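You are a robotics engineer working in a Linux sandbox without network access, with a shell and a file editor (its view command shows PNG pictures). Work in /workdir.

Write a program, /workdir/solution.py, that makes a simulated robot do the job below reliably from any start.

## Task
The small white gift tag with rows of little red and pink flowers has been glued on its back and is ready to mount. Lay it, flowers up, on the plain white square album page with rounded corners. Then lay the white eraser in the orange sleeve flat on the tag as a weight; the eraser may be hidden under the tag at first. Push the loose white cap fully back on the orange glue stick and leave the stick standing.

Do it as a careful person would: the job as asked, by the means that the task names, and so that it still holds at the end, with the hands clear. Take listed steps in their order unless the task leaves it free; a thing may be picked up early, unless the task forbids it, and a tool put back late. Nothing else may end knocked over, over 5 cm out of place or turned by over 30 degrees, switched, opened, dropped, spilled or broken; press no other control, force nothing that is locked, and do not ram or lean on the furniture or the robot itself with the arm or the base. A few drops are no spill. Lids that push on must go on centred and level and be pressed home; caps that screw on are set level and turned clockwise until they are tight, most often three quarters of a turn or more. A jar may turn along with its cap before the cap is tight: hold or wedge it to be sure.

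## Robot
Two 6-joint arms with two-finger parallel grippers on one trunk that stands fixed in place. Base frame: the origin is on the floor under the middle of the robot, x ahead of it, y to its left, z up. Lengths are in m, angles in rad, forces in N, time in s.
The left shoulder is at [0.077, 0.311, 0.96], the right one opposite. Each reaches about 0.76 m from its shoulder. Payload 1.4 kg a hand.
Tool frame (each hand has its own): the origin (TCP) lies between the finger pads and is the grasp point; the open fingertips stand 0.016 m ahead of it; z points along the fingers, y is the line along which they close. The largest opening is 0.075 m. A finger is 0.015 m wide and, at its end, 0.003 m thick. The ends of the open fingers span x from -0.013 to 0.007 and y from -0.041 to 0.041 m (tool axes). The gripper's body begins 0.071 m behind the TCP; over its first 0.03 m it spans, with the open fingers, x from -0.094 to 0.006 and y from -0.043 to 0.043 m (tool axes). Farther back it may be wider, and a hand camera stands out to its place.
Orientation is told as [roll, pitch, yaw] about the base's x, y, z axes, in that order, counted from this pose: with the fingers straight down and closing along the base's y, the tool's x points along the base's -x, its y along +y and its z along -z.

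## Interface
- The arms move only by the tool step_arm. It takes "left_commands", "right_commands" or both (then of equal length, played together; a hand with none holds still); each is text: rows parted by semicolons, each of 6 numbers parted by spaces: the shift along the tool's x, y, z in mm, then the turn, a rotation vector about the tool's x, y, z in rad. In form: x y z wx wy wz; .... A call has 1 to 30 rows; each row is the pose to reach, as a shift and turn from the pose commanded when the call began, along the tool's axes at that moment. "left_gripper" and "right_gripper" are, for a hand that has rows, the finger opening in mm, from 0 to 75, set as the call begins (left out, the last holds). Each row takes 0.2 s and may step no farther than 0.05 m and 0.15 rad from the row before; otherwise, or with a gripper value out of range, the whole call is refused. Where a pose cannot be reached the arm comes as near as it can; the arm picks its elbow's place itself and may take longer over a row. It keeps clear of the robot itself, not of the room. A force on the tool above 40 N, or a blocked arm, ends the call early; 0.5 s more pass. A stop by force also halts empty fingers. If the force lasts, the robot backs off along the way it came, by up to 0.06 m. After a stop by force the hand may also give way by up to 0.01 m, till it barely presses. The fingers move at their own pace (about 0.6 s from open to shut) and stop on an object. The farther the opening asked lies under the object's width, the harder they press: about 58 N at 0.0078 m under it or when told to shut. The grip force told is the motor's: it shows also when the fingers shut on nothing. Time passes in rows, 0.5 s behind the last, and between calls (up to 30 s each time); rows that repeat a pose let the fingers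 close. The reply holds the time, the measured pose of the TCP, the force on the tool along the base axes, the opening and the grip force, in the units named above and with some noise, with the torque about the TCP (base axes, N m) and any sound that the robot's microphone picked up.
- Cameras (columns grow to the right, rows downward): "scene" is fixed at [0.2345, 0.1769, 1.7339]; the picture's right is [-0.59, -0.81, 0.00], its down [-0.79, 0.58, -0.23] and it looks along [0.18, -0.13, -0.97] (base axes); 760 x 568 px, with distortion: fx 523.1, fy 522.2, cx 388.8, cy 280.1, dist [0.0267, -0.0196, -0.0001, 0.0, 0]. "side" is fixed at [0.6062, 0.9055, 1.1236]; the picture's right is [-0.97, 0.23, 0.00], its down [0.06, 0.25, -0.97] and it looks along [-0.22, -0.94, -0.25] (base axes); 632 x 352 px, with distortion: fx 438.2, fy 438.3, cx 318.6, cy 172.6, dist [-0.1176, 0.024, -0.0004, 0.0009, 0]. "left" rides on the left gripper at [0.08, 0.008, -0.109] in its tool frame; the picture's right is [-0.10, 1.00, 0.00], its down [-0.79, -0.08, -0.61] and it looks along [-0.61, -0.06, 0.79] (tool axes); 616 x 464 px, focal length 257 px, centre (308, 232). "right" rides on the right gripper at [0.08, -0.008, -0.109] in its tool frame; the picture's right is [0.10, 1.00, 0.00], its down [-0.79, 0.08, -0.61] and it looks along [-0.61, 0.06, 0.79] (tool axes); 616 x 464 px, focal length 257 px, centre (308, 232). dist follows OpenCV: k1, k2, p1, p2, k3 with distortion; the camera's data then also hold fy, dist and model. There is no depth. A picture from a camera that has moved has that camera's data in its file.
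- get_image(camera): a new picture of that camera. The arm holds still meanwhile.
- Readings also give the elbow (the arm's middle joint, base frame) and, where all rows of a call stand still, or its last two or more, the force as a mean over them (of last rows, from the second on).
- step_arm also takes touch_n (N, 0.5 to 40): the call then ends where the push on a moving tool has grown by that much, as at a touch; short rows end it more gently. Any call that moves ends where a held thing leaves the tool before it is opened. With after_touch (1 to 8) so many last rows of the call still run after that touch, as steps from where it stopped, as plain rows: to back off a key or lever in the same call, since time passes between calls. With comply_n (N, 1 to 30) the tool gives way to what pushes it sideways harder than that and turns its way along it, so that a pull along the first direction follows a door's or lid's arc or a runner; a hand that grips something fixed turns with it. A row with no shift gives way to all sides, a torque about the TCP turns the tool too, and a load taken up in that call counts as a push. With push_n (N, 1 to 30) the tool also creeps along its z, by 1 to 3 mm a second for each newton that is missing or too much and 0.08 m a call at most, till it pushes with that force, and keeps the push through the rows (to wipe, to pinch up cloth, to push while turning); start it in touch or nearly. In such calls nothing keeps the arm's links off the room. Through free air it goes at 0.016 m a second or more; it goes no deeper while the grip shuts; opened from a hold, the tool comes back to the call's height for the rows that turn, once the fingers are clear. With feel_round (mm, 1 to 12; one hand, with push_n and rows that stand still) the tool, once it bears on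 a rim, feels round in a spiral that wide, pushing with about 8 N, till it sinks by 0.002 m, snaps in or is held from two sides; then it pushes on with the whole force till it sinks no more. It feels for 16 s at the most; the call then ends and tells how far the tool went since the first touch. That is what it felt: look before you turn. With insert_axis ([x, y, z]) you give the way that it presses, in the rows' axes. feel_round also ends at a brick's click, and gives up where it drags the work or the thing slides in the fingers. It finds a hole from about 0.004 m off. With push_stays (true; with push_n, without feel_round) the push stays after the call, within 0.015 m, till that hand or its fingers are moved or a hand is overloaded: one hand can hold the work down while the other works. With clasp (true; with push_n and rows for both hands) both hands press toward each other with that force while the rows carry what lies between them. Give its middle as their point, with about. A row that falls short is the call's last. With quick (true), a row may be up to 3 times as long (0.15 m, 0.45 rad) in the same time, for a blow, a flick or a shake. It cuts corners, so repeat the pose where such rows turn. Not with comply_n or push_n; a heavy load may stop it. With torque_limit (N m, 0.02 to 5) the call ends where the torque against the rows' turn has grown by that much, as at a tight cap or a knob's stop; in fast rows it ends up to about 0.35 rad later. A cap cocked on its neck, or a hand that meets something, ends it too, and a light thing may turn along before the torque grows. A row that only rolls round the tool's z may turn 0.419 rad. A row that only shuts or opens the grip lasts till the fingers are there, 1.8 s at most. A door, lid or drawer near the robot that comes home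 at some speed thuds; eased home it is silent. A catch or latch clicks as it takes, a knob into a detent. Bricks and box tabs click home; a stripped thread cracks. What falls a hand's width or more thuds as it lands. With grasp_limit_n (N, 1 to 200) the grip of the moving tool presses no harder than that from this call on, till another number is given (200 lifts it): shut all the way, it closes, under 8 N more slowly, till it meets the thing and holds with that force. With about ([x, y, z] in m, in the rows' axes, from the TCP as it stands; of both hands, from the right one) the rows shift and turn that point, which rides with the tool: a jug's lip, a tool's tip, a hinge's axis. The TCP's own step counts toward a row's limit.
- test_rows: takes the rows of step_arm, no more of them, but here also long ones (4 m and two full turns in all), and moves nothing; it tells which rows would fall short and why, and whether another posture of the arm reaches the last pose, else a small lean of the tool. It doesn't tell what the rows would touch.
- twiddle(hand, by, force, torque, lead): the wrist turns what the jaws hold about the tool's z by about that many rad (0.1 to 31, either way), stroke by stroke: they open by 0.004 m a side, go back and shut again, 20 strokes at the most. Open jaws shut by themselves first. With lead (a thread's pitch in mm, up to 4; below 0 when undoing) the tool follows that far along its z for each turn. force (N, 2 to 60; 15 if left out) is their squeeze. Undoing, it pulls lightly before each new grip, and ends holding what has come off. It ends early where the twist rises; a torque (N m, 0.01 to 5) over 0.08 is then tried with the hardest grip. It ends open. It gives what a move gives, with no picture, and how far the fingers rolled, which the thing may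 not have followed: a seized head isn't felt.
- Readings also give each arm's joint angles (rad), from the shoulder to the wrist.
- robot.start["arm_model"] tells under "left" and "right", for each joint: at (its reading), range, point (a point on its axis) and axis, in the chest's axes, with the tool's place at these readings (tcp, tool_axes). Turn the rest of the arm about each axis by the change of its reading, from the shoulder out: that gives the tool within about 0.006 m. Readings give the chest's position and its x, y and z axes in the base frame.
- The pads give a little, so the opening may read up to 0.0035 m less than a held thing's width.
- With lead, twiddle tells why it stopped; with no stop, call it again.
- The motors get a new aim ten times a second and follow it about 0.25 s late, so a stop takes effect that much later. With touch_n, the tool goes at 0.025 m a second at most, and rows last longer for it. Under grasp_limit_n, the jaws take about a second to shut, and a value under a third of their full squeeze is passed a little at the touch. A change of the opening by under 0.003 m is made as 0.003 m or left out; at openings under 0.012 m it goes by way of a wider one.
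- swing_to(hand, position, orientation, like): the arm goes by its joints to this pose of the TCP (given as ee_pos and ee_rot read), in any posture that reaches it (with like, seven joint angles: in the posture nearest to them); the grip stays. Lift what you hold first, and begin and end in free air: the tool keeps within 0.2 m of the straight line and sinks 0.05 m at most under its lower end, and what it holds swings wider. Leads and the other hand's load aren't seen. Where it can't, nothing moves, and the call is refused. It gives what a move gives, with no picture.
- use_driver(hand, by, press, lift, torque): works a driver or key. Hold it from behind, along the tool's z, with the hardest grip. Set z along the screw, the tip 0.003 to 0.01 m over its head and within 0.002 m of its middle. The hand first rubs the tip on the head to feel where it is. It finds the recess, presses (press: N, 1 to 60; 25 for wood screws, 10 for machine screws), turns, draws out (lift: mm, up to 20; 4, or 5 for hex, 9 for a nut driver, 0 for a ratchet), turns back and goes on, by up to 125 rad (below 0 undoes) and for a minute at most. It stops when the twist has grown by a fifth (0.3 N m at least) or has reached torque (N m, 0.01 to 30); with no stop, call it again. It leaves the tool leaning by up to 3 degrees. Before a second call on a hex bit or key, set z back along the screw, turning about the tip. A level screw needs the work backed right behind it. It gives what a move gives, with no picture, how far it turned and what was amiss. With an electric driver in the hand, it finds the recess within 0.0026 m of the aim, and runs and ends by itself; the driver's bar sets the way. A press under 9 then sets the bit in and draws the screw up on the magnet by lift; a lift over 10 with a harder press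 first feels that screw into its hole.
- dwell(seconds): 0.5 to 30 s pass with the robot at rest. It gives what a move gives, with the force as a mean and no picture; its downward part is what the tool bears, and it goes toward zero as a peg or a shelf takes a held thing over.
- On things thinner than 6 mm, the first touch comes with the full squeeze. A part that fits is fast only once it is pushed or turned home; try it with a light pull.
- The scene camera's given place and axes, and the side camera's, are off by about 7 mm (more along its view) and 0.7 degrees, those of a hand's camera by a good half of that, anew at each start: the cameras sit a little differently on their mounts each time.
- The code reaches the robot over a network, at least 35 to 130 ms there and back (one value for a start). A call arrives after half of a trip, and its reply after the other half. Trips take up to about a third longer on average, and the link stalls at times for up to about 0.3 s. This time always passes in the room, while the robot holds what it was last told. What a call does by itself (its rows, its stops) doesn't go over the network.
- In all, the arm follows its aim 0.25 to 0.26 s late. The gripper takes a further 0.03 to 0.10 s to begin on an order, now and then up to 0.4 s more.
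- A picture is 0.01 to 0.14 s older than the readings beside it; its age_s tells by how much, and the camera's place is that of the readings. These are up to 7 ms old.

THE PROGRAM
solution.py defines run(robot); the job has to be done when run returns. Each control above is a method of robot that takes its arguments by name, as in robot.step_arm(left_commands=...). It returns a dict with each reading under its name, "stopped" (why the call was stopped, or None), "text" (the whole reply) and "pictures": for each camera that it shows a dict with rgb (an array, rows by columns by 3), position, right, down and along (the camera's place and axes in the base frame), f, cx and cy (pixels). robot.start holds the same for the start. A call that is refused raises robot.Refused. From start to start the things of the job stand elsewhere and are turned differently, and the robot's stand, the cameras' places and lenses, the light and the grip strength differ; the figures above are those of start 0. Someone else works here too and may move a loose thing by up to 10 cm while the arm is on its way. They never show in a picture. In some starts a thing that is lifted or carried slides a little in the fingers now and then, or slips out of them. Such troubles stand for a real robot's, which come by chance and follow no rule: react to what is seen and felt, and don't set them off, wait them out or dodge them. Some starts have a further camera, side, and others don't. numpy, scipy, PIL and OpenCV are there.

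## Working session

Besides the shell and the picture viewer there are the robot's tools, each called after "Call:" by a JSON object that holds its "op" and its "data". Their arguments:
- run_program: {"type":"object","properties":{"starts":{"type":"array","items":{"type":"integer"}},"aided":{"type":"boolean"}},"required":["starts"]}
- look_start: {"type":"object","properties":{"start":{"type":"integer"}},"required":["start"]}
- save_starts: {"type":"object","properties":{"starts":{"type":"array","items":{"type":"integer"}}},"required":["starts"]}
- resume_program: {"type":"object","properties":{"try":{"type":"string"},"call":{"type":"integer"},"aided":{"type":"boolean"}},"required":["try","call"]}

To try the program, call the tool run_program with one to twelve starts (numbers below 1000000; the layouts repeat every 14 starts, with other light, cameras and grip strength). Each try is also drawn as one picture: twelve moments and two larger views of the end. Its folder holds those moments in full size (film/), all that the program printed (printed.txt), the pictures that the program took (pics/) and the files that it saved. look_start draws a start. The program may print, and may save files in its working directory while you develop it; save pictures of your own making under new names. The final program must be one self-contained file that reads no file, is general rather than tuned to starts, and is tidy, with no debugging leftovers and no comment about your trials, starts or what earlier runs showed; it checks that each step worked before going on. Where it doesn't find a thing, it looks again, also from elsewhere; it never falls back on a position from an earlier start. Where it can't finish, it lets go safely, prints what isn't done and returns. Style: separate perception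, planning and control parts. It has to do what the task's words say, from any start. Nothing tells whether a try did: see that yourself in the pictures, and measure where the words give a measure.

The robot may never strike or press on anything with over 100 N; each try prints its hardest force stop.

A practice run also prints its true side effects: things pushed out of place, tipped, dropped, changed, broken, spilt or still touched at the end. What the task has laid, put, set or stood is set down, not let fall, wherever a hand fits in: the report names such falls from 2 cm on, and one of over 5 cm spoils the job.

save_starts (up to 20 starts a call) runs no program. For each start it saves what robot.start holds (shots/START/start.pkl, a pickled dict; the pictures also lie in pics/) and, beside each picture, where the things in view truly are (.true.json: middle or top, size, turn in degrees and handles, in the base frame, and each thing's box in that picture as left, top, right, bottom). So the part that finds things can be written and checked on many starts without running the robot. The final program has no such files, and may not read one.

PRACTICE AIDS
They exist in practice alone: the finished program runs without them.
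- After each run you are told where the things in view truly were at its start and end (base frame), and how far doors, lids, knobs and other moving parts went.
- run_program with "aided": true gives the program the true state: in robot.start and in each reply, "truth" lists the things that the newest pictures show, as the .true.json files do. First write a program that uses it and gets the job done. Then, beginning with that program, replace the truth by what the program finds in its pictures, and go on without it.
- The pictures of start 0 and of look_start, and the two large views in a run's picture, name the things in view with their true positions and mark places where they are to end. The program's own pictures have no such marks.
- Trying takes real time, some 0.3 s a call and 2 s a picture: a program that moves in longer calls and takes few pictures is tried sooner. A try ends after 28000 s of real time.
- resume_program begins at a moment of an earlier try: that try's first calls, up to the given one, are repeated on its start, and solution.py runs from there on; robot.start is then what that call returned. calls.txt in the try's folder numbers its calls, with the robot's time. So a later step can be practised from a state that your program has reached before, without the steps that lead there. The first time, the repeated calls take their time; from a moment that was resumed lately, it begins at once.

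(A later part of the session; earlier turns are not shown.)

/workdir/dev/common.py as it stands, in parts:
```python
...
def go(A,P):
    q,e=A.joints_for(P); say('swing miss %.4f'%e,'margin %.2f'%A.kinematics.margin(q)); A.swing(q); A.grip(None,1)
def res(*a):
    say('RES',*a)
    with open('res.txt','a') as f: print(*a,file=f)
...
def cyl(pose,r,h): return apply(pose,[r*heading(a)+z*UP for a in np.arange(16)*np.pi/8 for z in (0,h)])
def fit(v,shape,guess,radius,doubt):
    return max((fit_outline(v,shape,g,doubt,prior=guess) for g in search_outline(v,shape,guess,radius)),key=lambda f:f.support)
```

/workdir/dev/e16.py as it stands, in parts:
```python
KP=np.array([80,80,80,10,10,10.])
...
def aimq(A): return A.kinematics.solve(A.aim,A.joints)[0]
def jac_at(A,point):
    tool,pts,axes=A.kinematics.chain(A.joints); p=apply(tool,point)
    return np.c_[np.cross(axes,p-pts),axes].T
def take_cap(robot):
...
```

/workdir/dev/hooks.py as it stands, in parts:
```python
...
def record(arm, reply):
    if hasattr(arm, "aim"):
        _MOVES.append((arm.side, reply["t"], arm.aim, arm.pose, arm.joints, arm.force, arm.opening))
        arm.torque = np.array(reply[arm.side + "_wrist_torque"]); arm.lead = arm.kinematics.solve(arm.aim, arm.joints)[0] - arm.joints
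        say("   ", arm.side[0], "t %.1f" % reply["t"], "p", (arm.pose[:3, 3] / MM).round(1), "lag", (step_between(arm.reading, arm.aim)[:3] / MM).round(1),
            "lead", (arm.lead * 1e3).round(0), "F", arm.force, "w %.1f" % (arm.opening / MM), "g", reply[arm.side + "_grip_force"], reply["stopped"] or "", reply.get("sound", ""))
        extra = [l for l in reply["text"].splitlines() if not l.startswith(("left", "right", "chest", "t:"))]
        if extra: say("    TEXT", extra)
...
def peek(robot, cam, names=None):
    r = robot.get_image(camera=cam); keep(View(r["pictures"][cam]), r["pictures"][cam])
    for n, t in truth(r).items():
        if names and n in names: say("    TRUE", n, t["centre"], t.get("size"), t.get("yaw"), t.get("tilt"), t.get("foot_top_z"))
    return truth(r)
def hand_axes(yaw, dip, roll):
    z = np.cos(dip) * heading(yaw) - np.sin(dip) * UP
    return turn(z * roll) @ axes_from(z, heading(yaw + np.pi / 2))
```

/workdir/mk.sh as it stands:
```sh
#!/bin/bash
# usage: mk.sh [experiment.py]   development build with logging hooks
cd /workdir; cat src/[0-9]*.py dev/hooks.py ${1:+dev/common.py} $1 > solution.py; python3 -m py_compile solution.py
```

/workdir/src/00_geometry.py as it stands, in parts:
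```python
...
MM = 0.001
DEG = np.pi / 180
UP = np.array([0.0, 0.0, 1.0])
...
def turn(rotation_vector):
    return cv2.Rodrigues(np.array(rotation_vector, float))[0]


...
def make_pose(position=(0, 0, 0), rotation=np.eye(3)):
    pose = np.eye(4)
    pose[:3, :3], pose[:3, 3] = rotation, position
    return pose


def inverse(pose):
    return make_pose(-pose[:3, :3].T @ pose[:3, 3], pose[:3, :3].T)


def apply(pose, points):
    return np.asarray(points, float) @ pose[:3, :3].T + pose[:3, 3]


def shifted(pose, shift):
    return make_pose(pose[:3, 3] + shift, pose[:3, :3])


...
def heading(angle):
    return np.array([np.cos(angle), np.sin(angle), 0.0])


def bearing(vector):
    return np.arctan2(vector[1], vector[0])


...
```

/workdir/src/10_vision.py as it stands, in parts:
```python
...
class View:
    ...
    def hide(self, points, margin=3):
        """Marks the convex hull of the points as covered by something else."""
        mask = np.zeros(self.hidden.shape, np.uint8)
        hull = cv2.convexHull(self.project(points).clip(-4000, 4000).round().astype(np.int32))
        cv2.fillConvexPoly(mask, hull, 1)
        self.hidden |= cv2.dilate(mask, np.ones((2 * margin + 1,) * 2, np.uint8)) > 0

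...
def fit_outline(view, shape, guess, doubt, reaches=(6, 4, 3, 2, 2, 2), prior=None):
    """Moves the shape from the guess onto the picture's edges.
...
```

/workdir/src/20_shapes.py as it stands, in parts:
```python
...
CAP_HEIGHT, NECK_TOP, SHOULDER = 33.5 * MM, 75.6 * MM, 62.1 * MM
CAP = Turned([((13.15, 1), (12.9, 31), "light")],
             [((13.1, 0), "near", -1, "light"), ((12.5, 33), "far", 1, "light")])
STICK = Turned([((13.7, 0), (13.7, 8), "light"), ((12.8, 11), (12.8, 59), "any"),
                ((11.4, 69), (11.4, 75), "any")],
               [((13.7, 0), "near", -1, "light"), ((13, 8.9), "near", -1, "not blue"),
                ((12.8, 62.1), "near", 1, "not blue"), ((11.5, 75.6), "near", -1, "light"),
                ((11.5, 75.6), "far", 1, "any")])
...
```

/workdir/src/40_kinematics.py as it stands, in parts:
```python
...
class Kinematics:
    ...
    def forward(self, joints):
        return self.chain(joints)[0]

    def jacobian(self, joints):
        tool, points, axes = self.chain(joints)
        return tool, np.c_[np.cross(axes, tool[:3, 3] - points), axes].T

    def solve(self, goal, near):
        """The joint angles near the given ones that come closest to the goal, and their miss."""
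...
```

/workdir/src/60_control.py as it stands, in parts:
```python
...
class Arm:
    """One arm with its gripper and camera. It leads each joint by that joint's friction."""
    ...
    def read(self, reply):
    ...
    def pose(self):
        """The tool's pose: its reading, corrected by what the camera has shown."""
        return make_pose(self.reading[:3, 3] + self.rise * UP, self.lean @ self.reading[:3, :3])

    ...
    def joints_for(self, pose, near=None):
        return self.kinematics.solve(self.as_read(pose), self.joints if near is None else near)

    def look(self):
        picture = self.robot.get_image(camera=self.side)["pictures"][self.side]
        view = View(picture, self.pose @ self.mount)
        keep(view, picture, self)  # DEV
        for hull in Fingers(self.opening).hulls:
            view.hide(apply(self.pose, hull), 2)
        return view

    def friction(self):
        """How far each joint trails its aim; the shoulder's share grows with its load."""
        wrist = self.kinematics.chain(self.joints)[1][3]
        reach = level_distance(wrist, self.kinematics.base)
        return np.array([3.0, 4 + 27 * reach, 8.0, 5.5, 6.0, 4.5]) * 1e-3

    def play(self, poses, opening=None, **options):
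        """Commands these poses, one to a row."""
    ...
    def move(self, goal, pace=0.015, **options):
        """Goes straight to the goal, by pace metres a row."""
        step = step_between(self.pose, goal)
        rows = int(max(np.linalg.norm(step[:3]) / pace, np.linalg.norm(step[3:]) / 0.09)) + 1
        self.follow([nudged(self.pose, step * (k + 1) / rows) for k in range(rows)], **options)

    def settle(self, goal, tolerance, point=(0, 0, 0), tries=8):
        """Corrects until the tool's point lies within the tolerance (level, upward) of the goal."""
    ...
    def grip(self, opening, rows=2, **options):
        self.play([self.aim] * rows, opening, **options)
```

```bash
cd /workdir; grep -v PIC runs/022_start3/dev.txt | sed -n '14,62p' | cut -c1-150
```

```text
  fit sup 0.98 vis 1.00 d [0.87 0.2  0.7 ] [-0.14 -0.1   0.  ]
    r t 13.1 p [ 441.1 -146.8  789.8] lag [3.2 1.9 5.6] lead [  2. -13.  -2.  -4.   3.   1.] F [ 0.7 -0.7  0. ] w 24.4 g 27.1  
  fit sup 0.87 vis 0.63 d [-0.53  0.09  0.67] [-0.11 -0.09  0.  ]
    r t 15.6 p [ 441.7 -147.1  899.3] lag [1.1 1.  8.1] lead [  1. -14. -10.  10.   0.   1.] F [-0.9  0.  -1.8] w 24.4 g 26.8  
    r t 19.1 p [ 546.  -123.5  896.7] lag [ 0.1 -0.6 -4.6] lead [ -4.  17. -15.  10.  -8.  -0.] F [-8.3 -2.2 -1.8] w 24.4 g 26.9  
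RES high [ 0.3  0.  -0.4] tilt [-0.  -0.1] slip [-0.2 -0.1  0. ] sup 0.93 0.87
    r t 20.9 p [ 546.  -123.2  870.3] lag [ 1.  -0.4  4.9] lead [ -4. -12.   4.  -3.  -6.   7.] F [7.1 2.7 0.8] w 24.4 g 26.6  
    r t 22.7 p [ 546.7 -120.5  872.6] lag [-0.3  1.4 -0.2] lead [ 2.  1. -1. -0. -1.  2.] F [ 0.9 -0.7  0.1] w 24.4 g 26.8  
    r t 24.6 p [ 548.3 -117.6  873.1] lag [-1.4  1.9  1.7] lead [ 5.  1. -9. 11.  3.  1.] F [ 1.3 -0.1 -0.3] w 24.4 g 26.5  
    r t 26.5 p [ 549.1 -117.2  872.8] lag [-1.4  3.4  1.2] lead [ 6. -1. -3.  4. -2.  0.] F [3.9 0.7 1.3] w 24.4 g 26.9  
    r t 28.4 p [ 545.5 -115.4  868.8] lag [0.2 1.7 1.7] lead [ 2. -0. -6.  3. -2. -0.] F [4.4 0.5 0.6] w 24.4 g 26.1  
    r t 30.2 p [ 548.9 -116.   877.9] lag [0.2 1.4 5. ] lead [  2. -12.   4.  -3.   1.   1.] F [ 3.3  0.7 -0.3] w 24.4 g 26.5  
    r t 32.1 p [ 547.8 -118.2  875.6] lag [-1.6  1.9 -0.9] lead [ 5. -2.  8. -3.  3.  2.] F [-2.1 -1.9 -1.1] w 24.4 g 27.0  
    r t 34.0 p [ 545.6 -117.2  873. ] lag [-1.3  1.9  0. ] lead [ 4.  1. -3.  4.  0.  1.] F [11.6  2.6  0.8] w 24.4 g 26.6  
    r t 36.0 p [ 547.9 -116.1  875.6] lag [0.8 1.8 2.1] lead [ 3.  1. -9.  3.  2.  0.] F [2.8 0.  0.4] w 24.4 g 26.5  
align [[-1.3, -3.3], [1.2, -1.1], [2.2, -1.2], [-0.1, 1.7], [1.5, 0.6], [0.3, -1.3], [-2.8, 0.7], [1.0, 0.6]]
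    r t 38.5 p [ 546.8 -115.9  865.4] lag [-1.3  0.3 -8.4] lead [ 1. 16.  2. -4. -1.  0.] F [-3.3 -1.4  1. ] w 24.4 g 25.8  
RES (0, 3) n 8 miss [1.  0.6] -> off [1.9 4.1 0.8] dq [  2.  26. -11.   6.   3.   0.] lead [16.  2. -4.] neck moved [-0.5  0.3 -0. ] 0.92
    r t 40.0 p [ 548.6 -115.5  877.3] lag [1.3 0.8 8.2] lead [  1. -16.  -1.  -1.   1.  -1.] F [-0.6 -1.1 -0.9] w 24.4 g 27.0  
    r t 41.7 p [ 550.4 -117.7  878.5] lag [-0.9  0.2 -1.1] lead [ 1.  0.  3.  0. -1. -2.] F [-1.9 -0.6  0.3] w 24.4 g 27.2  
    r t 43.6 p [ 547.3 -120.8  873.9] lag [-1.1  0.4 -1.2] lead [ 2.  0.  4. -0. -0. -1.] F [4.8 1.4 1.1] w 24.4 g 26.5  
align [[3.5, 1.6], [-0.1, -0.3]]
    r t 45.7 p [ 545.9 -121.1  865.4] lag [ -3.5  -0.7 -11.1] lead [ 1. 21.  2.  4. -0. -1.] F [ 0.1 -0.7  2.4] w 24.4 g 27.3  
RES (0, 0) n 2 miss [-0.1 -0.3] -> off [-0.  -0.1 -0.2] dq [ 0. 16.  2. -2.  0.  0.] lead [21.  2.  4.] neck moved [ 0.6  0.3 -0. ] 0.98
    r t 47.1 p [ 546.5 -121.2  870.3] lag [ 1.8  1.  10. ] lead [  1. -19.  -2.  -0.   0.   1.] F [4.7 2.5 0. ] w 24.4 g 27.2  
    r t 48.9 p [ 545.2 -121.8  868. ] lag [0.2 2.2 1.7] lead [ 4. -2. -2. -1.  0.  0.] F [-5.1 -2.1 -2.2] w 24.4 g 26.7  
    r t 50.8 p [ 548.5 -120.3  877.9] lag [-0.6  3.2  4.9] lead [ 6. -8. -5.  5.  1.  1.] F [5.5 1.3 0.9] w 24.4 g 27.0  
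    r t 52.7 p [ 546.9 -119.2  877.1] lag [0.5 3.3 1.3] lead [ 6. -2. -0. -5.  3.  2.] F [-0.1 -1.2  0.7] w 24.4 g 26.2  
align [[-1.2, -1.5], [0.6, -1.3], [-0.3, 0.1]]
    r t 55.2 p [ 543.9 -118.8  865.3] lag [-2.1  0.7 -9.8] lead [ 3. 23. -6.  4.  2. -0.] F [-4.7 -1.4  1.2] w 24.4 g 26.2  
RES (0, 0.7) n 3 miss [-0.3  0.1] -> off [-1.1  2.2 -0.3] dq [ 3. 21.  5. -2.  1.  3.] lead [23. -6.  4.] neck moved [-0.2 -0.6 -0.1] 0.96
    r t 56.6 p [ 543.8 -119.1  870. ] lag [ 2.8  1.3 12.4] lead [  1. -22.  -5.  -1.   0.   0.] F [ 2.3  1.4 -2.3] w 24.4 g 26.7  
    r t 58.4 p [ 547.6 -119.2  872.2] lag [-1.3  0.9  0.9] lead [ 3. -2. -0.  5.  0. -0.] F [4.1 1.8 1.3] w 24.4 g 26.4  
    r t 60.3 p [ 548.9 -120.9  877.9] lag [-0.5  0.6  4.3] lead [ 2. -9.  1.  3.  1. -1.] F [5.4 1.4 0.1] w 24.4 g 27.0  
    r t 62.2 p [ 547.6 -123.3  873.2] lag [0.  2.3 3.2] lead [ 5. -2. -9.  7.  2.  0.] F [ 3.4  0.9 -0.2] w 24.4 g 26.5  
    r t 64.0 p [ 550.6 -121.7  874.8] lag [-1.6  3.3  1.9] lead [ 7.  0. -8. 10.  0.  1.] F [3.  0.4 0.1] w 24.4 g 26.6  
    r t 65.9 p [ 549.5 -119.5  872.9] lag [-2.   2.1  0.2] lead [ 6. -2.  1.  4.  2.  1.] F [ 0.4 -0.9 -0.1] w 24.4 g 26.3  
    r t 67.8 p [ 547.3 -120.   876.6] lag [-0.   1.6  5. ] lead [  3. -10.   0.   1.  -0.  -1.] F [-4.7 -1.7 -1.5] w 24.4 g 26.6  
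    r t 69.7 p [ 547.6 -121.2  875.1] lag [-0.7  0.8  0.9] lead [ 2. -2.  1.  2.  2.  1.] F [1.3 0.2 0.7] w 24.4 g 26.5  
    r t 71.6 p [ 548.1 -122.7  875.6] lag [-1.4  1.6 -1.4] lead [ 4.  3. -1.  3.  0.  0.] F [4.  1.  0.6] w 24.4 g 26.7  
align [[1.3, 2.6], [0.8, 0.5], [-0.5, -1.6], [3.0, -1.4], [3.0, 1.2], [0.4, 1.8], [0.5, 0.9], [0.4, -1.4]]
    r t 73.9 p [ 545.3 -123.6  865.3] lag [-1.7  1.3 -9.7] lead [  4.  26. -11.   6.   2.   0.] F [-3.7 -2.   2.6] w 24.3 g 25.7  
RES (0, -1.4) n 8 miss [ 0.4 -1.4] -> off [-0.9 -2.6 -0.3] dq [-0. 15. 10. -4. -2. -0.] lead [ 26. -11.   6.] neck moved [-0.4 -0.4 -0.1] 0.97
    r t 75.4 p [ 546.5 -124.   871.6] lag [1.1 1.2 7.9] lead [  1. -13.  -5.   4.  -1.  -1.] F [6.3 2.9 0.5] w 24.3 g 26.7  
    r t 77.1 p [ 547.5 -121.7  871.5] lag [-0.5  3.6  3. ] lead [  8.  -0. -11.   8.   4.   4.] F [-6.  -2.3 -1.5] w 24.3 g 26.5  
    r t 79.0 p [ 549.4 -118.8  873.2] lag [-1.2  2.9  1.4] lead [ 6. -3.  0.  1.  2.  1.] F [ 0.8 -0.2 -0.5] w 24.3 g 26.5  
    r t 80.9 p [ 547.6 -119.7  875.6] lag [-0.1  3.4  6.4] lead [ 6. -9. -8.  7. -1.  0.] F [ 6.7  1.1 -0.1] w 24.3 g 26.9  
    r t 82.8 p [ 550.3 -118.2  879.2] lag [-1.3  1.6 -0.8] lead [ 4. -1.  5. -2. -0. -1.] F [-2.4 -1.7  0.1] w 24.3 g 26.3  
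    r t 84.7 p [ 545.5 -120.6  872.5] lag [-0.1  1.8  1.1] lead [ 4.  2. -9.  6.  1. -1.] F [-2.8 -2.  -1.1] w 24.3 g 26.6  
```

View /workdir/runs/022_start3/film.png

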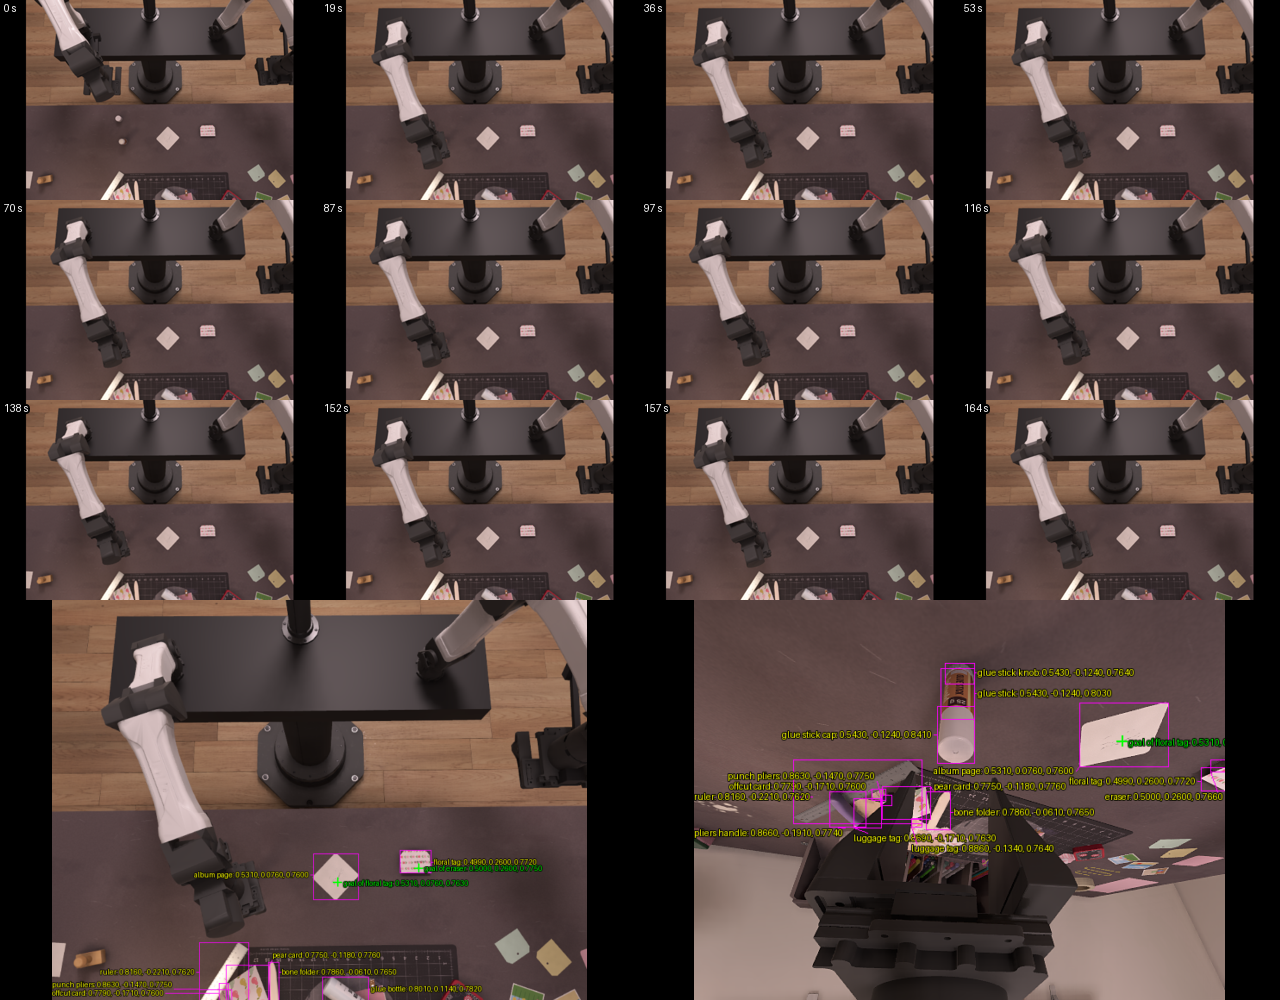

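```bash
cd /workdir; sed -i 's/^        arm.torque = /        arm.raw = reply; arm.torque = /' dev/hooks.py; cat > dev/e17.py <<'E'
def drive(A,qs,**o): A.play([A.kinematics.forward(q) for q in qs],**o)
def run(robot):
    R=Arm(robot,'right'); K=R.kinematics
    p=np.array([.57,-.4,.87]); b=bearing(p-K.base); A=turn(-b*UP)
    go(R,make_pose(p,hand_axes(b,72*DEG,0))); a=K.solve(R.aim,R.joints)[0]
    def show(t):
        j=np.array(R.raw['right_joint angles'])[K.moving]; tau=K.jacobian(R.joints)[1].T@np.r_[R.force,R.torque]
        res(t,(A@(R.pose[:3,3]-p)/MM).round(1),'ik',((R.joints-a)*1e3).round(1),'raw',((j-a)*1e3).round(0),'tau',tau.round(2)[:4])
    res(R.raw['right_ee_pos'],R.raw['right_ee_rot'],R.raw['right_joint angles'])
    for k in range(4): drive(R,[a]); show('still')
    for name,back in (('b+e',[14,0,25,0,0,0]),('sh',[0,50,0,0,0,0]),('all',[14,50,30,25,20,20])):
        back=np.array(back)*1e-3
        for k in range(4):
            drive(R,[a-back,a-back,a-back*.6,a-back*.3,a,a]); show(name)
    back=np.array([14,50,30,25,20,20])*1e-3
    for k in range(4):
        drive(R,[a-back]+[a-back*(1-k/12) for k in range(13)]); show('slow')
    for k in range(4):
        drive(R,[a-back,a-back,a,a]); show('fast')
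E
./mk.sh dev/e17.py
```

```text
(no output)
```

Call:
{"op": "run_program", "data": {"starts": [3], "aided": true}}

```text
start 3: the program ran to its end; ended at 46 s after 26 calls; force stops 0; side effects: none; picture: runs/023_start3/film.png
truly, at the start (base frame, m): floral tag middle [0.499, 0.26, 0.772], turned -90.0 degrees; album page middle [0.531, 0.076, 0.76], turned 136.0 degrees; eraser middle [0.5, 0.26, 0.766], turned -90.0 degrees; glue stick middle [0.544, -0.124, 0.803], turned -104.0 degrees; glue stick cap middle [0.44, -0.15, 0.777], turned -90.0 degrees; glue core middle [0.544, -0.124, 0.823], slid to -0.0 (shut 0.0, open 0.012); glue stick knob middle [0.544, -0.124, 0.764], turned to -0.0 degrees (shut 0.0, open 720.0)
truly, at the end (base frame, m): floral tag middle [0.499, 0.26, 0.772], turned -90.0 degrees; album page middle [0.531, 0.076, 0.76], turned 136.0 degrees; eraser middle [0.5, 0.26, 0.766], turned -90.0 degrees; glue stick middle [0.544, -0.124, 0.803], turned -104.0 degrees; rubber stamp middle [0.7, -0.46, 0.792], turned -80.0 degrees; title card middle [0.7, -0.58, 0.76], turned -94.0 degrees; glue core middle [0.544, -0.124, 0.823], slid to -0.0 (shut 0.0, open 0.012); glue stick cap middle [0.44, -0.15, 0.777], turned -90.0 degrees; glue stick knob middle [0.544, -0.124, 0.764], turned to -0.0 degrees (shut 0.0, open 720.0); ruler middle [0.816, -0.221, 0.762], turned -33.0 degrees; offcut card middle [0.779, -0.171, 0.76], turned 19.0 degrees; pear card middle [0.775, -0.118, 0.776], turned 23.0 degrees; pliers handle middle [0.866, -0.191, 0.774], turned to -0.0 degrees (shut 0.0, open 8.0); ink pad middle [0.91, -0.59, 0.768], turned -90.0 degrees; luggage tag middle [0.869, -0.171, 0.763], turned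 -179.0 degrees; punch pliers middle [0.863, -0.147, 0.775], turned 22.0 degrees
truly, parts that move: glue core slides from 0 (shut) to 12 (open) mm: -0 at the start, -0 to -0 on the way, -0 at the end; glue stick knob turns from 0 (shut) to 720 (open) degrees: -0 at the start, -0 to -0 on the way, -0 at the end; pliers handle turns from 0 (shut) to 8 (open) degrees: -0 at the start, -0 to -0 on the way, -0 at the end
```

```bash
cd /workdir; cat runs/023*/res.txt
```

```text
[0.5701, -0.4023, 0.874] [0.0, -0.326, -0.201] [-0.197, 0.937, 0.0, 0.876, 1.002, 1.573, 0.002]
still [ 0.5 -2.1  4. ] ik [ -4.  -15.1  13.7 -10.4   1.1   3.4] raw [ -4. -15.  13. -10.   2.   2.] tau [0.28 0.89 1.19 0.89]
still [ 0.5 -2.1  4. ] ik [ -4.1 -15.1  13.7 -10.4   0.5   1.5] raw [ -4. -15.  13. -10.   2.   2.] tau [-0.44  0.57  0.93  0.78]
still [ 0.5 -2.   4. ] ik [ -3.9 -15.3  13.9 -10.5   0.6   1.6] raw [ -4. -15.  13. -10.   2.   2.] tau [-0.16  0.02  0.56  0.65]
still [ 0.5 -2.   3.9] ik [ -3.9 -15.2  14.3 -10.9   0.6   1.6] raw [ -4. -15.  13. -10.   2.   2.] tau [-0.55  0.53  0.93  0.8 ]
b+e [ 1.  -2.4  1.4] ik [-4.5 -1.3 -2.5 -1.   0.3  1.1] raw [-4. -4.  3. -5.  0.  0.] tau [ 0.3  -0.15 -0.49 -0.49]
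b+e [-0.2 -1.7 -2. ] ik [ -3.9  -3.9  15.4 -13.3  -2.1  -0.2] raw [ -4.  -4.  15. -12.  -2.   0.] tau [-0.62 -0.64 -0.83 -0.62]
b+e [ 1.1 -1.9  1.8] ik [-3.7 -0.5 -5.5  1.2 -0.  -0.1] raw [-4. -3. -3. -0.  0.  0.] tau [0.22 0.06 0.4  0.45]
b+e [ 1.9 -1.3  2.7] ik [-2.4 -1.7 -6.4 -0.8  0.1  0.2] raw [ -2.   1. -10.   2.   0.  -2.] tau [0.   0.18 0.27 0.22]
sh [ 2.4 -1.2  9.2] ik [ -1.9 -17.1  -2.1  -1.7   0.9  -0.3] raw [ -2. -17.  -3.  -0.   2.   0.] tau [-0.03 -0.87 -0.49 -0.04]
sh [ 0.8 -1.   5.1] ik [-1.2 -8.7 -3.   2.9  2.5  1.4] raw [-2. -8. -4.  2.  0.  0.] tau [-0.14  1.61  3.61  3.41]
sh [ 0.1 -1.7  4.4] ik [ -3.  -13.    7.8  -3.6   0.9  -0.3] raw [ -4. -11.   4.  -1.  -2.   0.] tau [0.28 1.38 3.25 3.08]
sh [ 1.2 -1.6  7.4] ik [ -2.5 -16.7   3.7  -2.9   1.4  -1.8] raw [ -2. -17.   3.  -1.   2.  -2.] tau [-0.09 -0.27  0.14  0.34]
all [ 1.6 -1.2  8.7] ik [ -1.8 -28.4  21.4 -17.8   0.9  -3. ] raw [ -2. -29.  24. -19.   0.  -3.] tau [-0.27 -0.27  0.34  0.57]
all [ 2.6 -0.8  6. ] ik [ -3.3 -11.   -1.   -5.8  -6.5  -4.4] raw [ -4. -10.  -4.  -3.  -7.  -5.] tau [-0.1  -0.69 -0.59 -0.28]
all [ 3.2 -2.3  8.5] ik [ -4.6 -17.9   2.9  -9.8  -2.   -5.7] raw [ -6. -18.   3. -10.  -2.  -5.] tau [ 0.15 -0.99 -0.49  0.01]
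all [ 2.7 -1.6  7.7] ik [ -4.5 -15.2   0.5  -6.1  -5.9  -5.6] raw [ -6. -15.  -1.  -5.  -7.  -7.] tau [-0.37 -0.82 -0.49 -0.09]
slow [ 2.6 -1.2  7.8] ik [ -1.7 -12.6  -5.   -1.2   1.6  -1.1] raw [ -2. -15.  -1.  -3.   0.  -2.] tau [-0.72 -1.4  -1.51 -0.96]
slow [ 1.4 -1.   6.2] ik [ -4.4 -20.1  15.1 -13.8  -8.9  -5.5] raw [ -4. -20.  13. -12.  -9.  -5.] tau [-0.39 -1.04 -1.33 -0.95]
slow [ 0.5 -1.2  4.5] ik [ -3.1 -10.3   2.4  -0.9  -3.4  -4.2] raw [ -4. -11.   3.  -1.  -2.  -3.] tau [-0.47  1.65  3.04  2.68]
slow [ 0.7 -1.6  5.7] ik [ -3.8 -17.   10.6  -7.5  -3.7  -4.9] raw [ -4. -17.  11.  -8.  -4.  -5.] tau [-0.17 -1.03 -1.2  -0.82]
fast [ 0.3 -1.6  3.7] ik [-3.1 -4.  -6.7  6.9 -1.4 -4.3] raw [-4. -3. -8.  7. -2. -3.] tau [-0.9   1.65  3.17  2.83]
fast [ 2.6  0.  10.9] ik [ -1.5 -15.  -12.5   6.7  -4.6   1. ] raw [ -2. -15. -15.   9.  -5.   0.] tau [ 0.01 -0.56  0.3   0.73]
fast [ 1.3 -1.2  5.4] ik [ -2.9 -12.9   4.4  -5.3  -2.7  -2.2] raw [ -4. -13.   6.  -5.  -2.  -2.] tau [0.27 0.93 2.74 2.76]
fast [ 3.5 -3.4 10.6] ik [ -6.6 -17.2  -6.5  -2.1  -1.7  -4.7] raw [ -8. -17.  -8.  -0.   0.  -3.] tau [0.04 0.01 1.13 1.36]
```

```bash
cd /workdir; cat > dev/e17.py <<'E'
def drive(A,qs,**o): A.play([A.kinematics.forward(q) for q in qs],**o)
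def run(robot):
    R=Arm(robot,'right'); K=R.kinematics
    p=np.array([.57,-.4,.87]); b=bearing(p-K.base); A=turn(-b*UP)
    go(R,make_pose(p,hand_axes(b,72*DEG,0))); a=K.solve(R.aim,R.joints)[0]
    def test(name,rows,n=14,**o):
        Q=[];P=[]
        for k in range(n):
            drive(R,[a+np.array(r)*1e-3 for r in rows(k)],**o); Q.append((R.joints-a)*1e3); P.append(A@(R.pose[:3,3]-p)/MM)
        Q=np.array(Q);P=np.array(P)
        res(name,'q mean',Q.mean(0).round(0),'sd',Q.std(0).round(1),'p sd',P.std(0).round(2)); res('      elbow',Q[:,2].round(0))
    e=np.eye(6); z=np.zeros(6)
    test('tiny',lambda k:[e[0]*.05*(k%2)])
    test('base 1',lambda k:[e[0]*1*(k%2)])
    test('base 4 and back',lambda k:[e[0]*4,z])
    test('base 20 and back',lambda k:[e[0]*20,z])
    test('base 20 and back, hold',lambda k:[e[0]*20,z,z,z])
    test('base 20 and back, small last',lambda k:[e[0]*20,e[0]*1,e[0]*.2,z])
    test('roll 50 and back',lambda k:[e[5]*50,z])
    test('base 20 touch',lambda k:[e[0]*20,z],touch_n=30)
E
./mk.sh dev/e17.py
```

```text
(no output)
```

Call:
{"op": "run_program", "data": {"starts": [3], "aided": true}}

```text
start 3: the program ran to its end; ended at 124 s after 114 calls; force stops 0; side effects: none; picture: runs/024_start3/film.png
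truly, at the start (base frame, m): floral tag middle [0.499, 0.26, 0.772], turned -90.0 degrees; album page middle [0.531, 0.076, 0.76], turned 136.0 degrees; eraser middle [0.5, 0.26, 0.766], turned -90.0 degrees; glue stick middle [0.544, -0.124, 0.803], turned -104.0 degrees; glue stick cap middle [0.44, -0.15, 0.777], turned -90.0 degrees; glue core middle [0.544, -0.124, 0.823], slid to -0.0 (shut 0.0, open 0.012); glue stick knob middle [0.544, -0.124, 0.764], turned to -0.0 degrees (shut 0.0, open 720.0)
truly, at the end (base frame, m): floral tag middle [0.499, 0.26, 0.772], turned -90.0 degrees; album page middle [0.531, 0.076, 0.76], turned 136.0 degrees; eraser middle [0.5, 0.26, 0.766], turned -90.0 degrees; glue stick middle [0.544, -0.124, 0.803], turned -104.0 degrees; rubber stamp middle [0.7, -0.46, 0.792], turned -80.0 degrees; title card middle [0.7, -0.58, 0.76], turned -94.0 degrees; glue core middle [0.544, -0.124, 0.823], slid to -0.0 (shut 0.0, open 0.012); glue stick knob middle [0.544, -0.124, 0.764], turned to -0.0 degrees (shut 0.0, open 720.0); glue stick cap middle [0.44, -0.15, 0.777], turned -90.0 degrees; ruler middle [0.816, -0.221, 0.762], turned -33.0 degrees; offcut card middle [0.779, -0.171, 0.76], turned 19.0 degrees; pear card middle [0.775, -0.118, 0.776], turned 23.0 degrees; pliers handle middle [0.866, -0.191, 0.774], turned to -0.0 degrees (shut 0.0, open 8.0); luggage tag middle [0.869, -0.171, 0.763], turned -179.0 degrees; punch pliers middle [0.863, -0.147, 0.775], turned 22.0 degrees; ink pad middle [0.91, -0.59, 0.768], turned -90.0 degrees
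truly, parts that move: glue core slides from 0 (shut) to 12 (open) mm: -0 at the start, -0 to -0 on the way, -0 at the end; glue stick knob turns from 0 (shut) to 720 (open) degrees: -0 at the start, -0 to -0 on the way, -0 at the end; pliers handle turns from 0 (shut) to 8 (open) degrees: -0 at the start, -0 to -0 on the way, -0 at the end
```

```bash
cd /workdir; cat runs/024*/res.txt
```

```text
tiny q mean [ -4. -15.  14. -11.   1.   2.] sd [0.3 0.2 0.3 0.3 0.1 0.4] p sd [0.03 0.14 0.07]
      elbow [14. 14. 14. 14. 13. 13. 13. 14. 14. 14. 14. 14. 14. 14.]
base 1 q mean [ -3. -14.  12.  -9.   1.   2.] sd [0.4 0.6 1.1 1.7 0.2 0.6] p sd [0.32 0.19 0.11]
      elbow [12. 10. 12. 12. 12. 13. 14. 11. 13. 10. 12. 11. 12. 12.]
base 4 and back q mean [ -1. -11.   5.  -2.   2.  -0.] sd [0.6 2.1 4.7 3.2 0.2 0.6] p sd [0.27 0.3  0.42]
      elbow [15.  9. 12.  6.  6. 10.  2.  2.  0.  7.  3.  2. -1.  2.]
base 20 and back q mean [ 5. -3. -4.  4.  2. -0.] sd [0.9 2.8 7.6 5.2 0.5 1.1] p sd [0.61 0.45 1.54]
      elbow [  6.   3.   2. -10. -14. -12. -12.  -8.  12.  -6.  -8. -10.  -4.   2.]
base 20 and back, hold q mean [ 4. -1. -2.  3.  2. -0.] sd [1.  1.5 7.6 5.2 0.4 1.1] p sd [0.65 0.5  1.47]
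      elbow [  4.   7.   1.   1.   5.   9. -16. -16.  -2.   1.   1.  -2.  -5. -11.]
base 20 and back, small last q mean [ 4. -1.  1.  2.  2.  0.] sd [0.9 1.  5.9 4.3 0.7 1.1] p sd [0.45 0.46 1.4 ]
      elbow [13. 14. -1. -3. -3. -3. -6. -6.  3. -0.  3. -0. -0.  3.]
roll 50 and back q mean [ 3. -1.  4. -1.  1.  6.] sd [1.3 1.5 5.4 4.7 0.9 2.2] p sd [0.55 0.61 1.31]
      elbow [-1.  3. -1.  9. 12. -4.  6.  7.  1. -4.  4.  0.  5. 14.]
base 20 touch q mean [ 6. -2.  1.  1.  2.  0.] sd [0.9 1.  5.9 4.6 0.7 1.1] p sd [0.38 0.42 1.26]
      elbow [  6. -11.   6.   3.   7.   7.  -7.  -9.  -5.   2.   2.   1.   2.   6.]
```

```bash
cd /workdir; python3 - <<'E'
s=open('dev/e16.py').read()
head=s[:s.index('def run(robot):')]
open('dev/capcommon.py','w').write(head)
open('dev/e18.py','w').write(head+'''
def run(robot):
    R,L,stick,held,b,bc=take_cap(robot); K=R.kinematics; N=['glue stick cap','glue stick']
    A=turn(-b*UP); neck=lambda:apply(stick,NECK_TOP*UP); off=lambda:(A@((R.pose@held)[:3,3]-neck())/MM).round(1)
    def over(z,tilt=0,dx=0,dy=0): return make_pose(neck()+A.T@np.array([dx,dy,z])*MM,turn(-heading(b+np.pi/2)*tilt*DEG)@turn(UP*(b-bc)))@inverse(held)
    R.move(over(32),pace=.008,hold=1)
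    v=R.look(); c=fit_outline(v,CAP,R.pose@held,np.r_[[.001]*3,1*DEG,1*DEG,1e-3],(3,2,2)); v.hide(cyl(c.pose,.0135,CAP_HEIGHT),2)
    s=fit(v,STICK,stick,15,np.r_[[.01]*3,1*DEG,1*DEG,1e-3]); res('high',(A@(s.position-stick[:3,3])/MM).round(1),'tilt',(A@s.up/DEG)[:2].round(1),'slip',(A@(c.position-(R.pose@held)[:3,3])/MM).round(1),'sup %.2f %.2f'%(s.support,c.support))
    held=inverse(R.pose)@c.pose; stick=s.pose; point=held[:3,3]
    def low(update=True):
        nonlocal stick
        v=R.look(); v.hide(cyl(R.pose@held,.0135,CAP_HEIGHT),2)
        s=fit_outline(v,STICK,stick,np.r_[.001,.001,.001,1*DEG,1*DEG,1e-3],(6,4,3,2,2))
        d=A@(apply(s.pose,NECK_TOP*UP)-neck())/MM
        if update: stick=s.pose
        return d.round(1),round(s.support,2)
    def tr():
        t=peek(robot,'scene',N); c=t.get('glue stick cap'); st=t.get('glue stick'); return c and (c['centre'][2],c['tilt']),st and st['tilt']
    T=15
    for ex,ey in ((0,0),(0,1.5),(-1.5,0),(1.5,0),(0,-1.5),(0,0)):
        R.move(over(7,T,ex-3.5,ey),pace=.005,hold=1); l=low()
        R.settle(over(4,T,ex-3.5,ey),(.8*MM,1*MM),point,4); l2=low(); R.settle(over(4,T,ex-3.5,ey),(.8*MM,1*MM),point,4)
        log=[off().tolist()]
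        R.move(over(-.5,T,ex-2,ey),pace=.002); log.append(off().tolist())
        R.move(over(-3,T,ex+1,ey),pace=.002); log.append(off().tolist())
        for t in (10,5,0,0):
            R.move(over(max(off()[2]-3,-8),t,0,0),pace=.002); log.append(off().tolist())
        res((ex,ey),l,l2,log,low(False),tr())
        if (ex,ey)==(0,0) and 'done' in R.__dict__: break
        R.done=1
        R.move(over(8),pace=.003,hold=1); x=tr(); res('  lifted',x)
        if x[1] is None or x[1]>3: return
    for F in (4,8,12,16):
        J=jac_at(R,held[:3,3]); q0=R.joints_for(over(off()[2]))[0]; lead=J.T@np.array([0,0,-F,0,0,0])/KP+R.friction()*[0,.8,.3,0,0,0]
        a=aimq(R)
        drive(R,[a+(q0+lead-a)*k/3 for k in (1,2,3,3)])
        res('press',F,off(),'F',(A@R.force).round(1),low(False),tr(),R.stopped,[l for l in R.raw['text'].splitlines() if 'heard' in l],[k for k in R.raw if not k.startswith(('left','right'))])
        if R.stopped: break
    a=aimq(R); q0=R.joints.copy(); drive(R,[a+(q0-a)*k/4 for k in (1,2,3,4,4)]); res('eased',off())
    R.grip(.05,4); R.move(shifted(R.pose,.04*UP),hold=1); R.look(); res(tr())
''')
E
./mk.sh dev/e18.py
```

```text
(no output)
```

Call:
{"op": "run_program", "data": {"starts": [1,3], "aided": true}}

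```text
start 1: the program ran to its end; ended at 131 s after 154 calls; force stops 0; side effects: none; picture: runs/025_start1/film.png
truly, at the start (base frame, m): floral tag middle [0.499, 0.26, 0.772], turned -90.0 degrees; album page middle [0.464, -0.014, 0.76], turned -2.0 degrees; eraser middle [0.5, 0.26, 0.766], turned -90.0 degrees; glue stick middle [0.477, -0.237, 0.803], turned -41.0 degrees; glue stick cap middle [0.44, -0.15, 0.777], turned -90.0 degrees; glue core middle [0.477, -0.237, 0.823], slid to -0.0 (shut 0.0, open 0.012); glue stick knob middle [0.477, -0.237, 0.764], turned to -0.0 degrees (shut 0.0, open 720.0)
truly, at the end (base frame, m): floral tag middle [0.499, 0.26, 0.772], turned -90.0 degrees; album page middle [0.464, -0.014, 0.76], turned -2.0 degrees; eraser middle [0.5, 0.26, 0.766], turned -90.0 degrees; glue stick middle [0.523, -0.222, 0.803], turned -46.0 degrees; glue stick cap middle [0.523, -0.222, 0.841], turned -103.0 degrees; glue core middle [0.523, -0.222, 0.823], slid to 0.0 (shut 0.0, open 0.012); glue stick knob middle [0.523, -0.222, 0.764], turned to 0.1 degrees (shut 0.0, open 720.0); offcut card middle [0.779, -0.171, 0.76], turned 19.0 degrees; pear card middle [0.775, -0.118, 0.776], turned 23.0 degrees; ruler middle [0.816, -0.221, 0.762], turned -33.0 degrees; rubber stamp middle [0.7, -0.46, 0.792], turned -80.0 degrees; bone folder middle [0.786, -0.061, 0.765], turned -174.0 degrees; punch pliers middle [0.863, -0.147, 0.775], turned 22.0 degrees; pliers handle middle [0.866, -0.191, 0.774], turned to -0.0 degrees (shut 0.0, open 8.0); luggage tag middle [0.869, -0.171, 0.763], turned -179.0 degrees; luggage tag middle [0.875, -0.127, 0.763], turned 178.0 degrees
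truly, parts that move: glue core slides from 0 (shut) to 12 (open) mm: -0 at the start, -0 to -0 on the way, 0 at the end; glue stick knob turns from 0 (shut) to 720 (open) degrees: -0 at the start, -0 to 0.1 on the way, 0.1 at the end; pliers handle turns from 0 (shut) to 8 (open) degrees: -0 at the start, -0 to -0 on the way, -0 at the end

start 3: the program ran to its end; ended at 128 s after 156 calls; force stops 0; side effects: none; picture: runs/025_start3/film.png
truly, at the start (base frame, m): floral tag middle [0.499, 0.26, 0.772], turned -90.0 degrees; album page middle [0.531, 0.076, 0.76], turned 136.0 degrees; eraser middle [0.5, 0.26, 0.766], turned -90.0 degrees; glue stick middle [0.544, -0.124, 0.803], turned -104.0 degrees; glue stick cap middle [0.44, -0.15, 0.777], turned -90.0 degrees; glue core middle [0.544, -0.124, 0.823], slid to -0.0 (shut 0.0, open 0.012); glue stick knob middle [0.544, -0.124, 0.764], turned to -0.0 degrees (shut 0.0, open 720.0)
truly, at the end (base frame, m): floral tag middle [0.499, 0.26, 0.772], turned -90.0 degrees; album page middle [0.531, 0.076, 0.76], turned 136.0 degrees; eraser middle [0.5, 0.26, 0.766], turned -90.0 degrees; glue stick middle [0.583, -0.111, 0.803], turned -102.0 degrees; glue stick cap middle [0.583, -0.111, 0.841], turned -89.0 degrees; glue stick knob middle [0.583, -0.111, 0.764], turned to 0.0 degrees (shut 0.0, open 720.0); pear card middle [0.775, -0.118, 0.776], turned 23.0 degrees; offcut card middle [0.779, -0.171, 0.76], turned 19.0 degrees; bone folder middle [0.786, -0.061, 0.765], turned -174.0 degrees; ruler middle [0.816, -0.221, 0.762], turned -33.0 degrees; punch pliers middle [0.863, -0.147, 0.775], turned 22.0 degrees; pliers handle middle [0.866, -0.191, 0.774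], turned to -0.0 degrees (shut 0.0, open 8.0); glue bottle middle [0.801, 0.114, 0.782], turned 146.0 degrees; luggage tag middle [0.869, -0.171, 0.763], turned -179.0 degrees; luggage tag middle [0.875, -0.127, 0.763], turned 178.0 degrees; luggage tag middle [0.886, -0.134, 0.764], turned 159.0 degrees
truly, parts that move: glue core slides from 0 (shut) to 12 (open) mm: -0 at the start, -0 to -0 on the way, 0 at the end; glue stick knob turns from 0 (shut) to 720 (open) degrees: -0 at the start, -0 to -0 on the way, 0 at the end; pliers handle turns from 0 (shut) to 8 (open) degrees: -0 at the start, -0 to -0 on the way, -0 at the end
```

```bash
cd /workdir; cat runs/025*/res.txt | sed 's/array//g; s/np.float64//g'
```

```text
dip 78
high [-0.2 -1.4  0.7] tilt [-0.2 -0.1] slip [-0. -0.  0.] sup 0.85 0.91
(0, 0) (([ 3.7,  0.3, -3.3]), (0.88)) (([ 2. ,  1.3, -1.7]), (0.87)) [[-3.5, 0.1, 4.5], [-1.4, 0.4, 0.1], [2.3, -0.4, 0.3], [4.4, 0.9, 0.7], [5.3, -0.5, 1.5], [5.4, -0.1, 2.9], [-3.2, 0.1, -1.8]] (([ 0.2,  0.8, -1.8]), (0.71)) ((0.847, 1), 0)
  lifted ((0.855, 1), 0)
(0, 1.5) (([4.4, 2. , 0.6]), (0.46)) (([ 3.8,  3.4, -0.6]), (0.48)) [[-4.5, 1.8, 3.5], [-2.5, 0.7, -1.2], [3.1, 1.7, -1.7], [4.1, 0.5, -2.1], [3.8, -0.2, -3.0], [6.3, -0.3, -3.1], [6.6, -0.3, -3.7]] (([ 7.9, -0.4, -2.7]), (0.35)) ((0.846, 1), 4)
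  lifted ((0.856, 0), 0)
(-1.5, 0) (([2.9, 1.1, 1.3]), (0.44)) (([ 2.1,  0.6, -1.2]), (0.48)) [[-5.4, -0.2, 2.6], [-5.3, -0.7, -2.9], [0.5, -0.6, -3.3], [3.7, -0.4, -3.6], [4.2, -0.6, -4.4], [6.0, 0.2, -4.8], [3.7, -1.1, -5.3]] (([ 3.9, -1.2, -2.7]), (0.47)) ((0.844, 0), 1)
  lifted ((0.856, 1), 1)
(1.5, 0) (([ 7.9,  1.4, -2. ]), (0.31)) (([ 4.9,  0.9, -2.8]), (0.27)) [[-4.4, -0.2, 2.9], [-2.8, -0.3, -1.0], [1.3, -0.5, -2.0], [2.5, -0.0, -2.0], [5.2, -0.6, -1.6], [6.6, -1.6, -2.3], [3.2, -0.1, -1.6]] (([ 6.5,  0.7, -2.4]), (0.41)) ((0.842, 1), 1)
  lifted ((0.851, 0), 0)
(0, -1.5) (([ 6.8, -0.9, -2.6]), (0.31)) (([ 5.2, -1.1, -3.2]), (0.21)) [[-2.9, -1.7, 4.1], [-1.0, -0.5, 3.1], [1.6, -1.3, 3.4], [2.8, 0.5, 4.0], [5.3, -1.5, 4.1], [4.8, -0.5, 3.7], [5.7, -0.3, 3.7]] (([ 4.7,  1.5, -1.7]), (0.24)) ((0.842, 0), 0)
  lifted ((0.845, 1), 1)
(0, 0) (([ 3.7,  1. , -2.9]), (0.26)) (([ 7.2, -0.1, -2.3]), (0.26)) [[-4.0, -1.1, 9.0], [0.4, 0.4, 8.4], [8.1, -1.4, 8.3], [5.4, 0.0, 8.3], [8.1, -1.1, 8.9], [9.5, 0.3, 9.1], [9.9, -0.6, 9.2]] (([ 3.1,  1.4, -1.6]), (0.26)) ((0.843, 11), 8)
press 4 [ 9.5 -0.1  8.2] F [4.7 0.1 6.2] (([ 5.1,  1.3, -1.5]), (0.38)) ((0.843, 11), 8) None [] ['stopped', 'text', 't', 'chest position', 'chest axes', 'truth', 'pictures']
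press 8 [ 9.1 -0.4  7.3] F [-4.2  0.6  7.5] (([ 4.8,  0.9, -1.4]), (0.4)) ((0.842, 11), 8) None [] ['stopped', 'text', 't', 'chest position', 'chest axes', 'truth', 'pictures']
press 12 [10.2 -0.3  5.8] F [ 2.5  0.4 12.5] (([ 3.5,  1.6, -2.2]), (0.31)) ((0.841, 10), 10) None ['heard: snap'] ['stopped', 'text', 't', 'chest position', 'chest axes', 'heard', 'truth', 'pictures']
press 16 [ 9.8 -0.1  5.1] F [-0.6 -0.7 16.3] (([ 3.5,  1.7, -1.3]), (0.3)) ((0.841, 10), 10) None [] ['stopped', 'text', 't', 'chest position', 'chest axes', 'truth', 'pictures']
eased [11.8  0.4  8.1]
((0.841, 0), 0)
dip 72
high [ 0.2  0.2 -0.4] tilt [ 0. -0.] slip [-1.  -0.1  0.8] sup 0.95 0.90
(0, 0) (([2.9, 0.1, 0. ]), (0.96)) (([ 0.1,  0.3, -0.9]), (0.97)) [[-4.2, 1.4, 3.2], [-1.6, -0.2, 0.6], [2.2, 0.1, 0.5], [3.3, 1.8, 0.7], [2.1, -1.0, 0.1], [0.9, 2.0, -2.4], [-0.7, -0.7, -4.4]] (([ 1. , -0.7,  0.6]), (0.97)) ((0.846, 2), 2)
  lifted ((0.859, 2), 1)
(0, 1.5) (([ 3.8,  1.3, -2. ]), (0.44)) (([4.4, 1.8, 0.9]), (0.57)) [[-6.1, 1.5, 2.0], [-4.2, 0.7, -1.3], [0.5, 1.4, -1.9], [2.9, -0.8, -2.5], [2.8, 2.0, -3.7], [4.1, -1.1, -5.2], [0.1, 1.1, -7.4]] (([0.7, 0.9, 2. ]), (0.99)) ((0.842, 2), 1)
  lifted ((0.857, 2), 2)
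(-1.5, 0) (([2.9, 0.5, 0.4]), (0.51)) (([3.1, 0.5, 0.6]), (0.63)) [[-5.1, 0.1, 3.9], [-6.7, -0.3, -2.6], [-2.2, -0.5, -5.8], [0.8, -0.4, -7.0], [2.2, -0.9, -7.4], [1.8, 0.4, -8.4], [-0.6, -1.2, -6.7]] (([ 0.6, -1.3,  1.9]), (0.98)) ((0.844, 2), 2)
  lifted ((0.855, 3), 2)
(1.5, 0) (([ 5.1, -0. , -2.4]), (0.4)) (([ 5.3, -1.4, -0. ]), (0.6)) [[-3.1, -0.1, 2.8], [-2.6, 0.3, -2.7], [1.7, 0.3, -2.7], [1.4, 0.4, -4.1], [3.7, 0.1, -5.4], [3.3, 0.6, -6.2], [0.6, 0.3, -6.5]] (([ 5.2,  0.7, -1.5]), (0.52)) ((0.842, 2), 0)
  lifted ((0.846, 3), 3)
(0, -1.5) (([ 4.3, -1.6, -1.7]), (0.44)) (([ 3.2, -1.2, -0.7]), (0.58)) [[-6.7, -1.3, 0.1], [-3.5, -1.0, -0.9], [-1.2, -0.9, -1.2], [1.1, 0.8, -1.9], [3.6, -0.3, -2.6], [5.4, 0.7, -3.1], [4.1, -0.4, -4.0]] (([ 6.8, -0.3, -4.3]), (0.5)) ((0.842, 1), 0)
  lifted ((0.855, 2), 2)
(0, 0) (([ 3.3, -0.6, -3.4]), (0.43)) (([ 5. ,  0.5, -4.3]), (0.37)) [[-4.9, -0.1, 5.4], [-4.2, 1.6, 5.2], [-1.0, -1.2, 5.3], [1.6, 0.6, 4.9], [4.1, -1.3, 5.0], [-0.3, 1.2, 4.2], [-0.6, -1.1, 3.7]] (([ 3.4, -0.8, -4.4]), (0.39)) ((0.842, 1), 0)
press 4 [-1.   0.5  2.8] F [ 3.5 -0.   5.8] (([ 4.5,  0.7, -0.6]), (0.47)) ((0.842, 0), 0) None [] ['stopped', 'text', 't', 'chest position', 'chest axes', 'truth', 'pictures']
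press 8 [-0.8  1.6  0.5] F [-4.9 -0.4  9.7] (([ 4.7,  2. , -2. ]), (0.49)) ((0.841, 0), 0) None ['heard: snap'] ['stopped', 'text', 't', 'chest position', 'chest axes', 'heard', 'truth', 'pictures']
press 12 [-1.4  0.4 -0.6] F [-3.5 -0.6 12.1] (([ 2.7,  0.5, -1.3]), (0.52)) ((0.841, 0), 0) None [] ['stopped', 'text', 't', 'chest position', 'chest axes', 'truth', 'pictures']
press 16 [-1.8  0.3 -1.7] F [-2.2 -0.5 17.1] (([ 2.2,  0.5, -2.3]), (0.52)) ((0.841, 0), 0) None [] ['stopped', 'text', 't', 'chest position', 'chest axes', 'truth', 'pictures']
eased [-1.1 -0.5  3.1]
((0.841, 0), 0)
```

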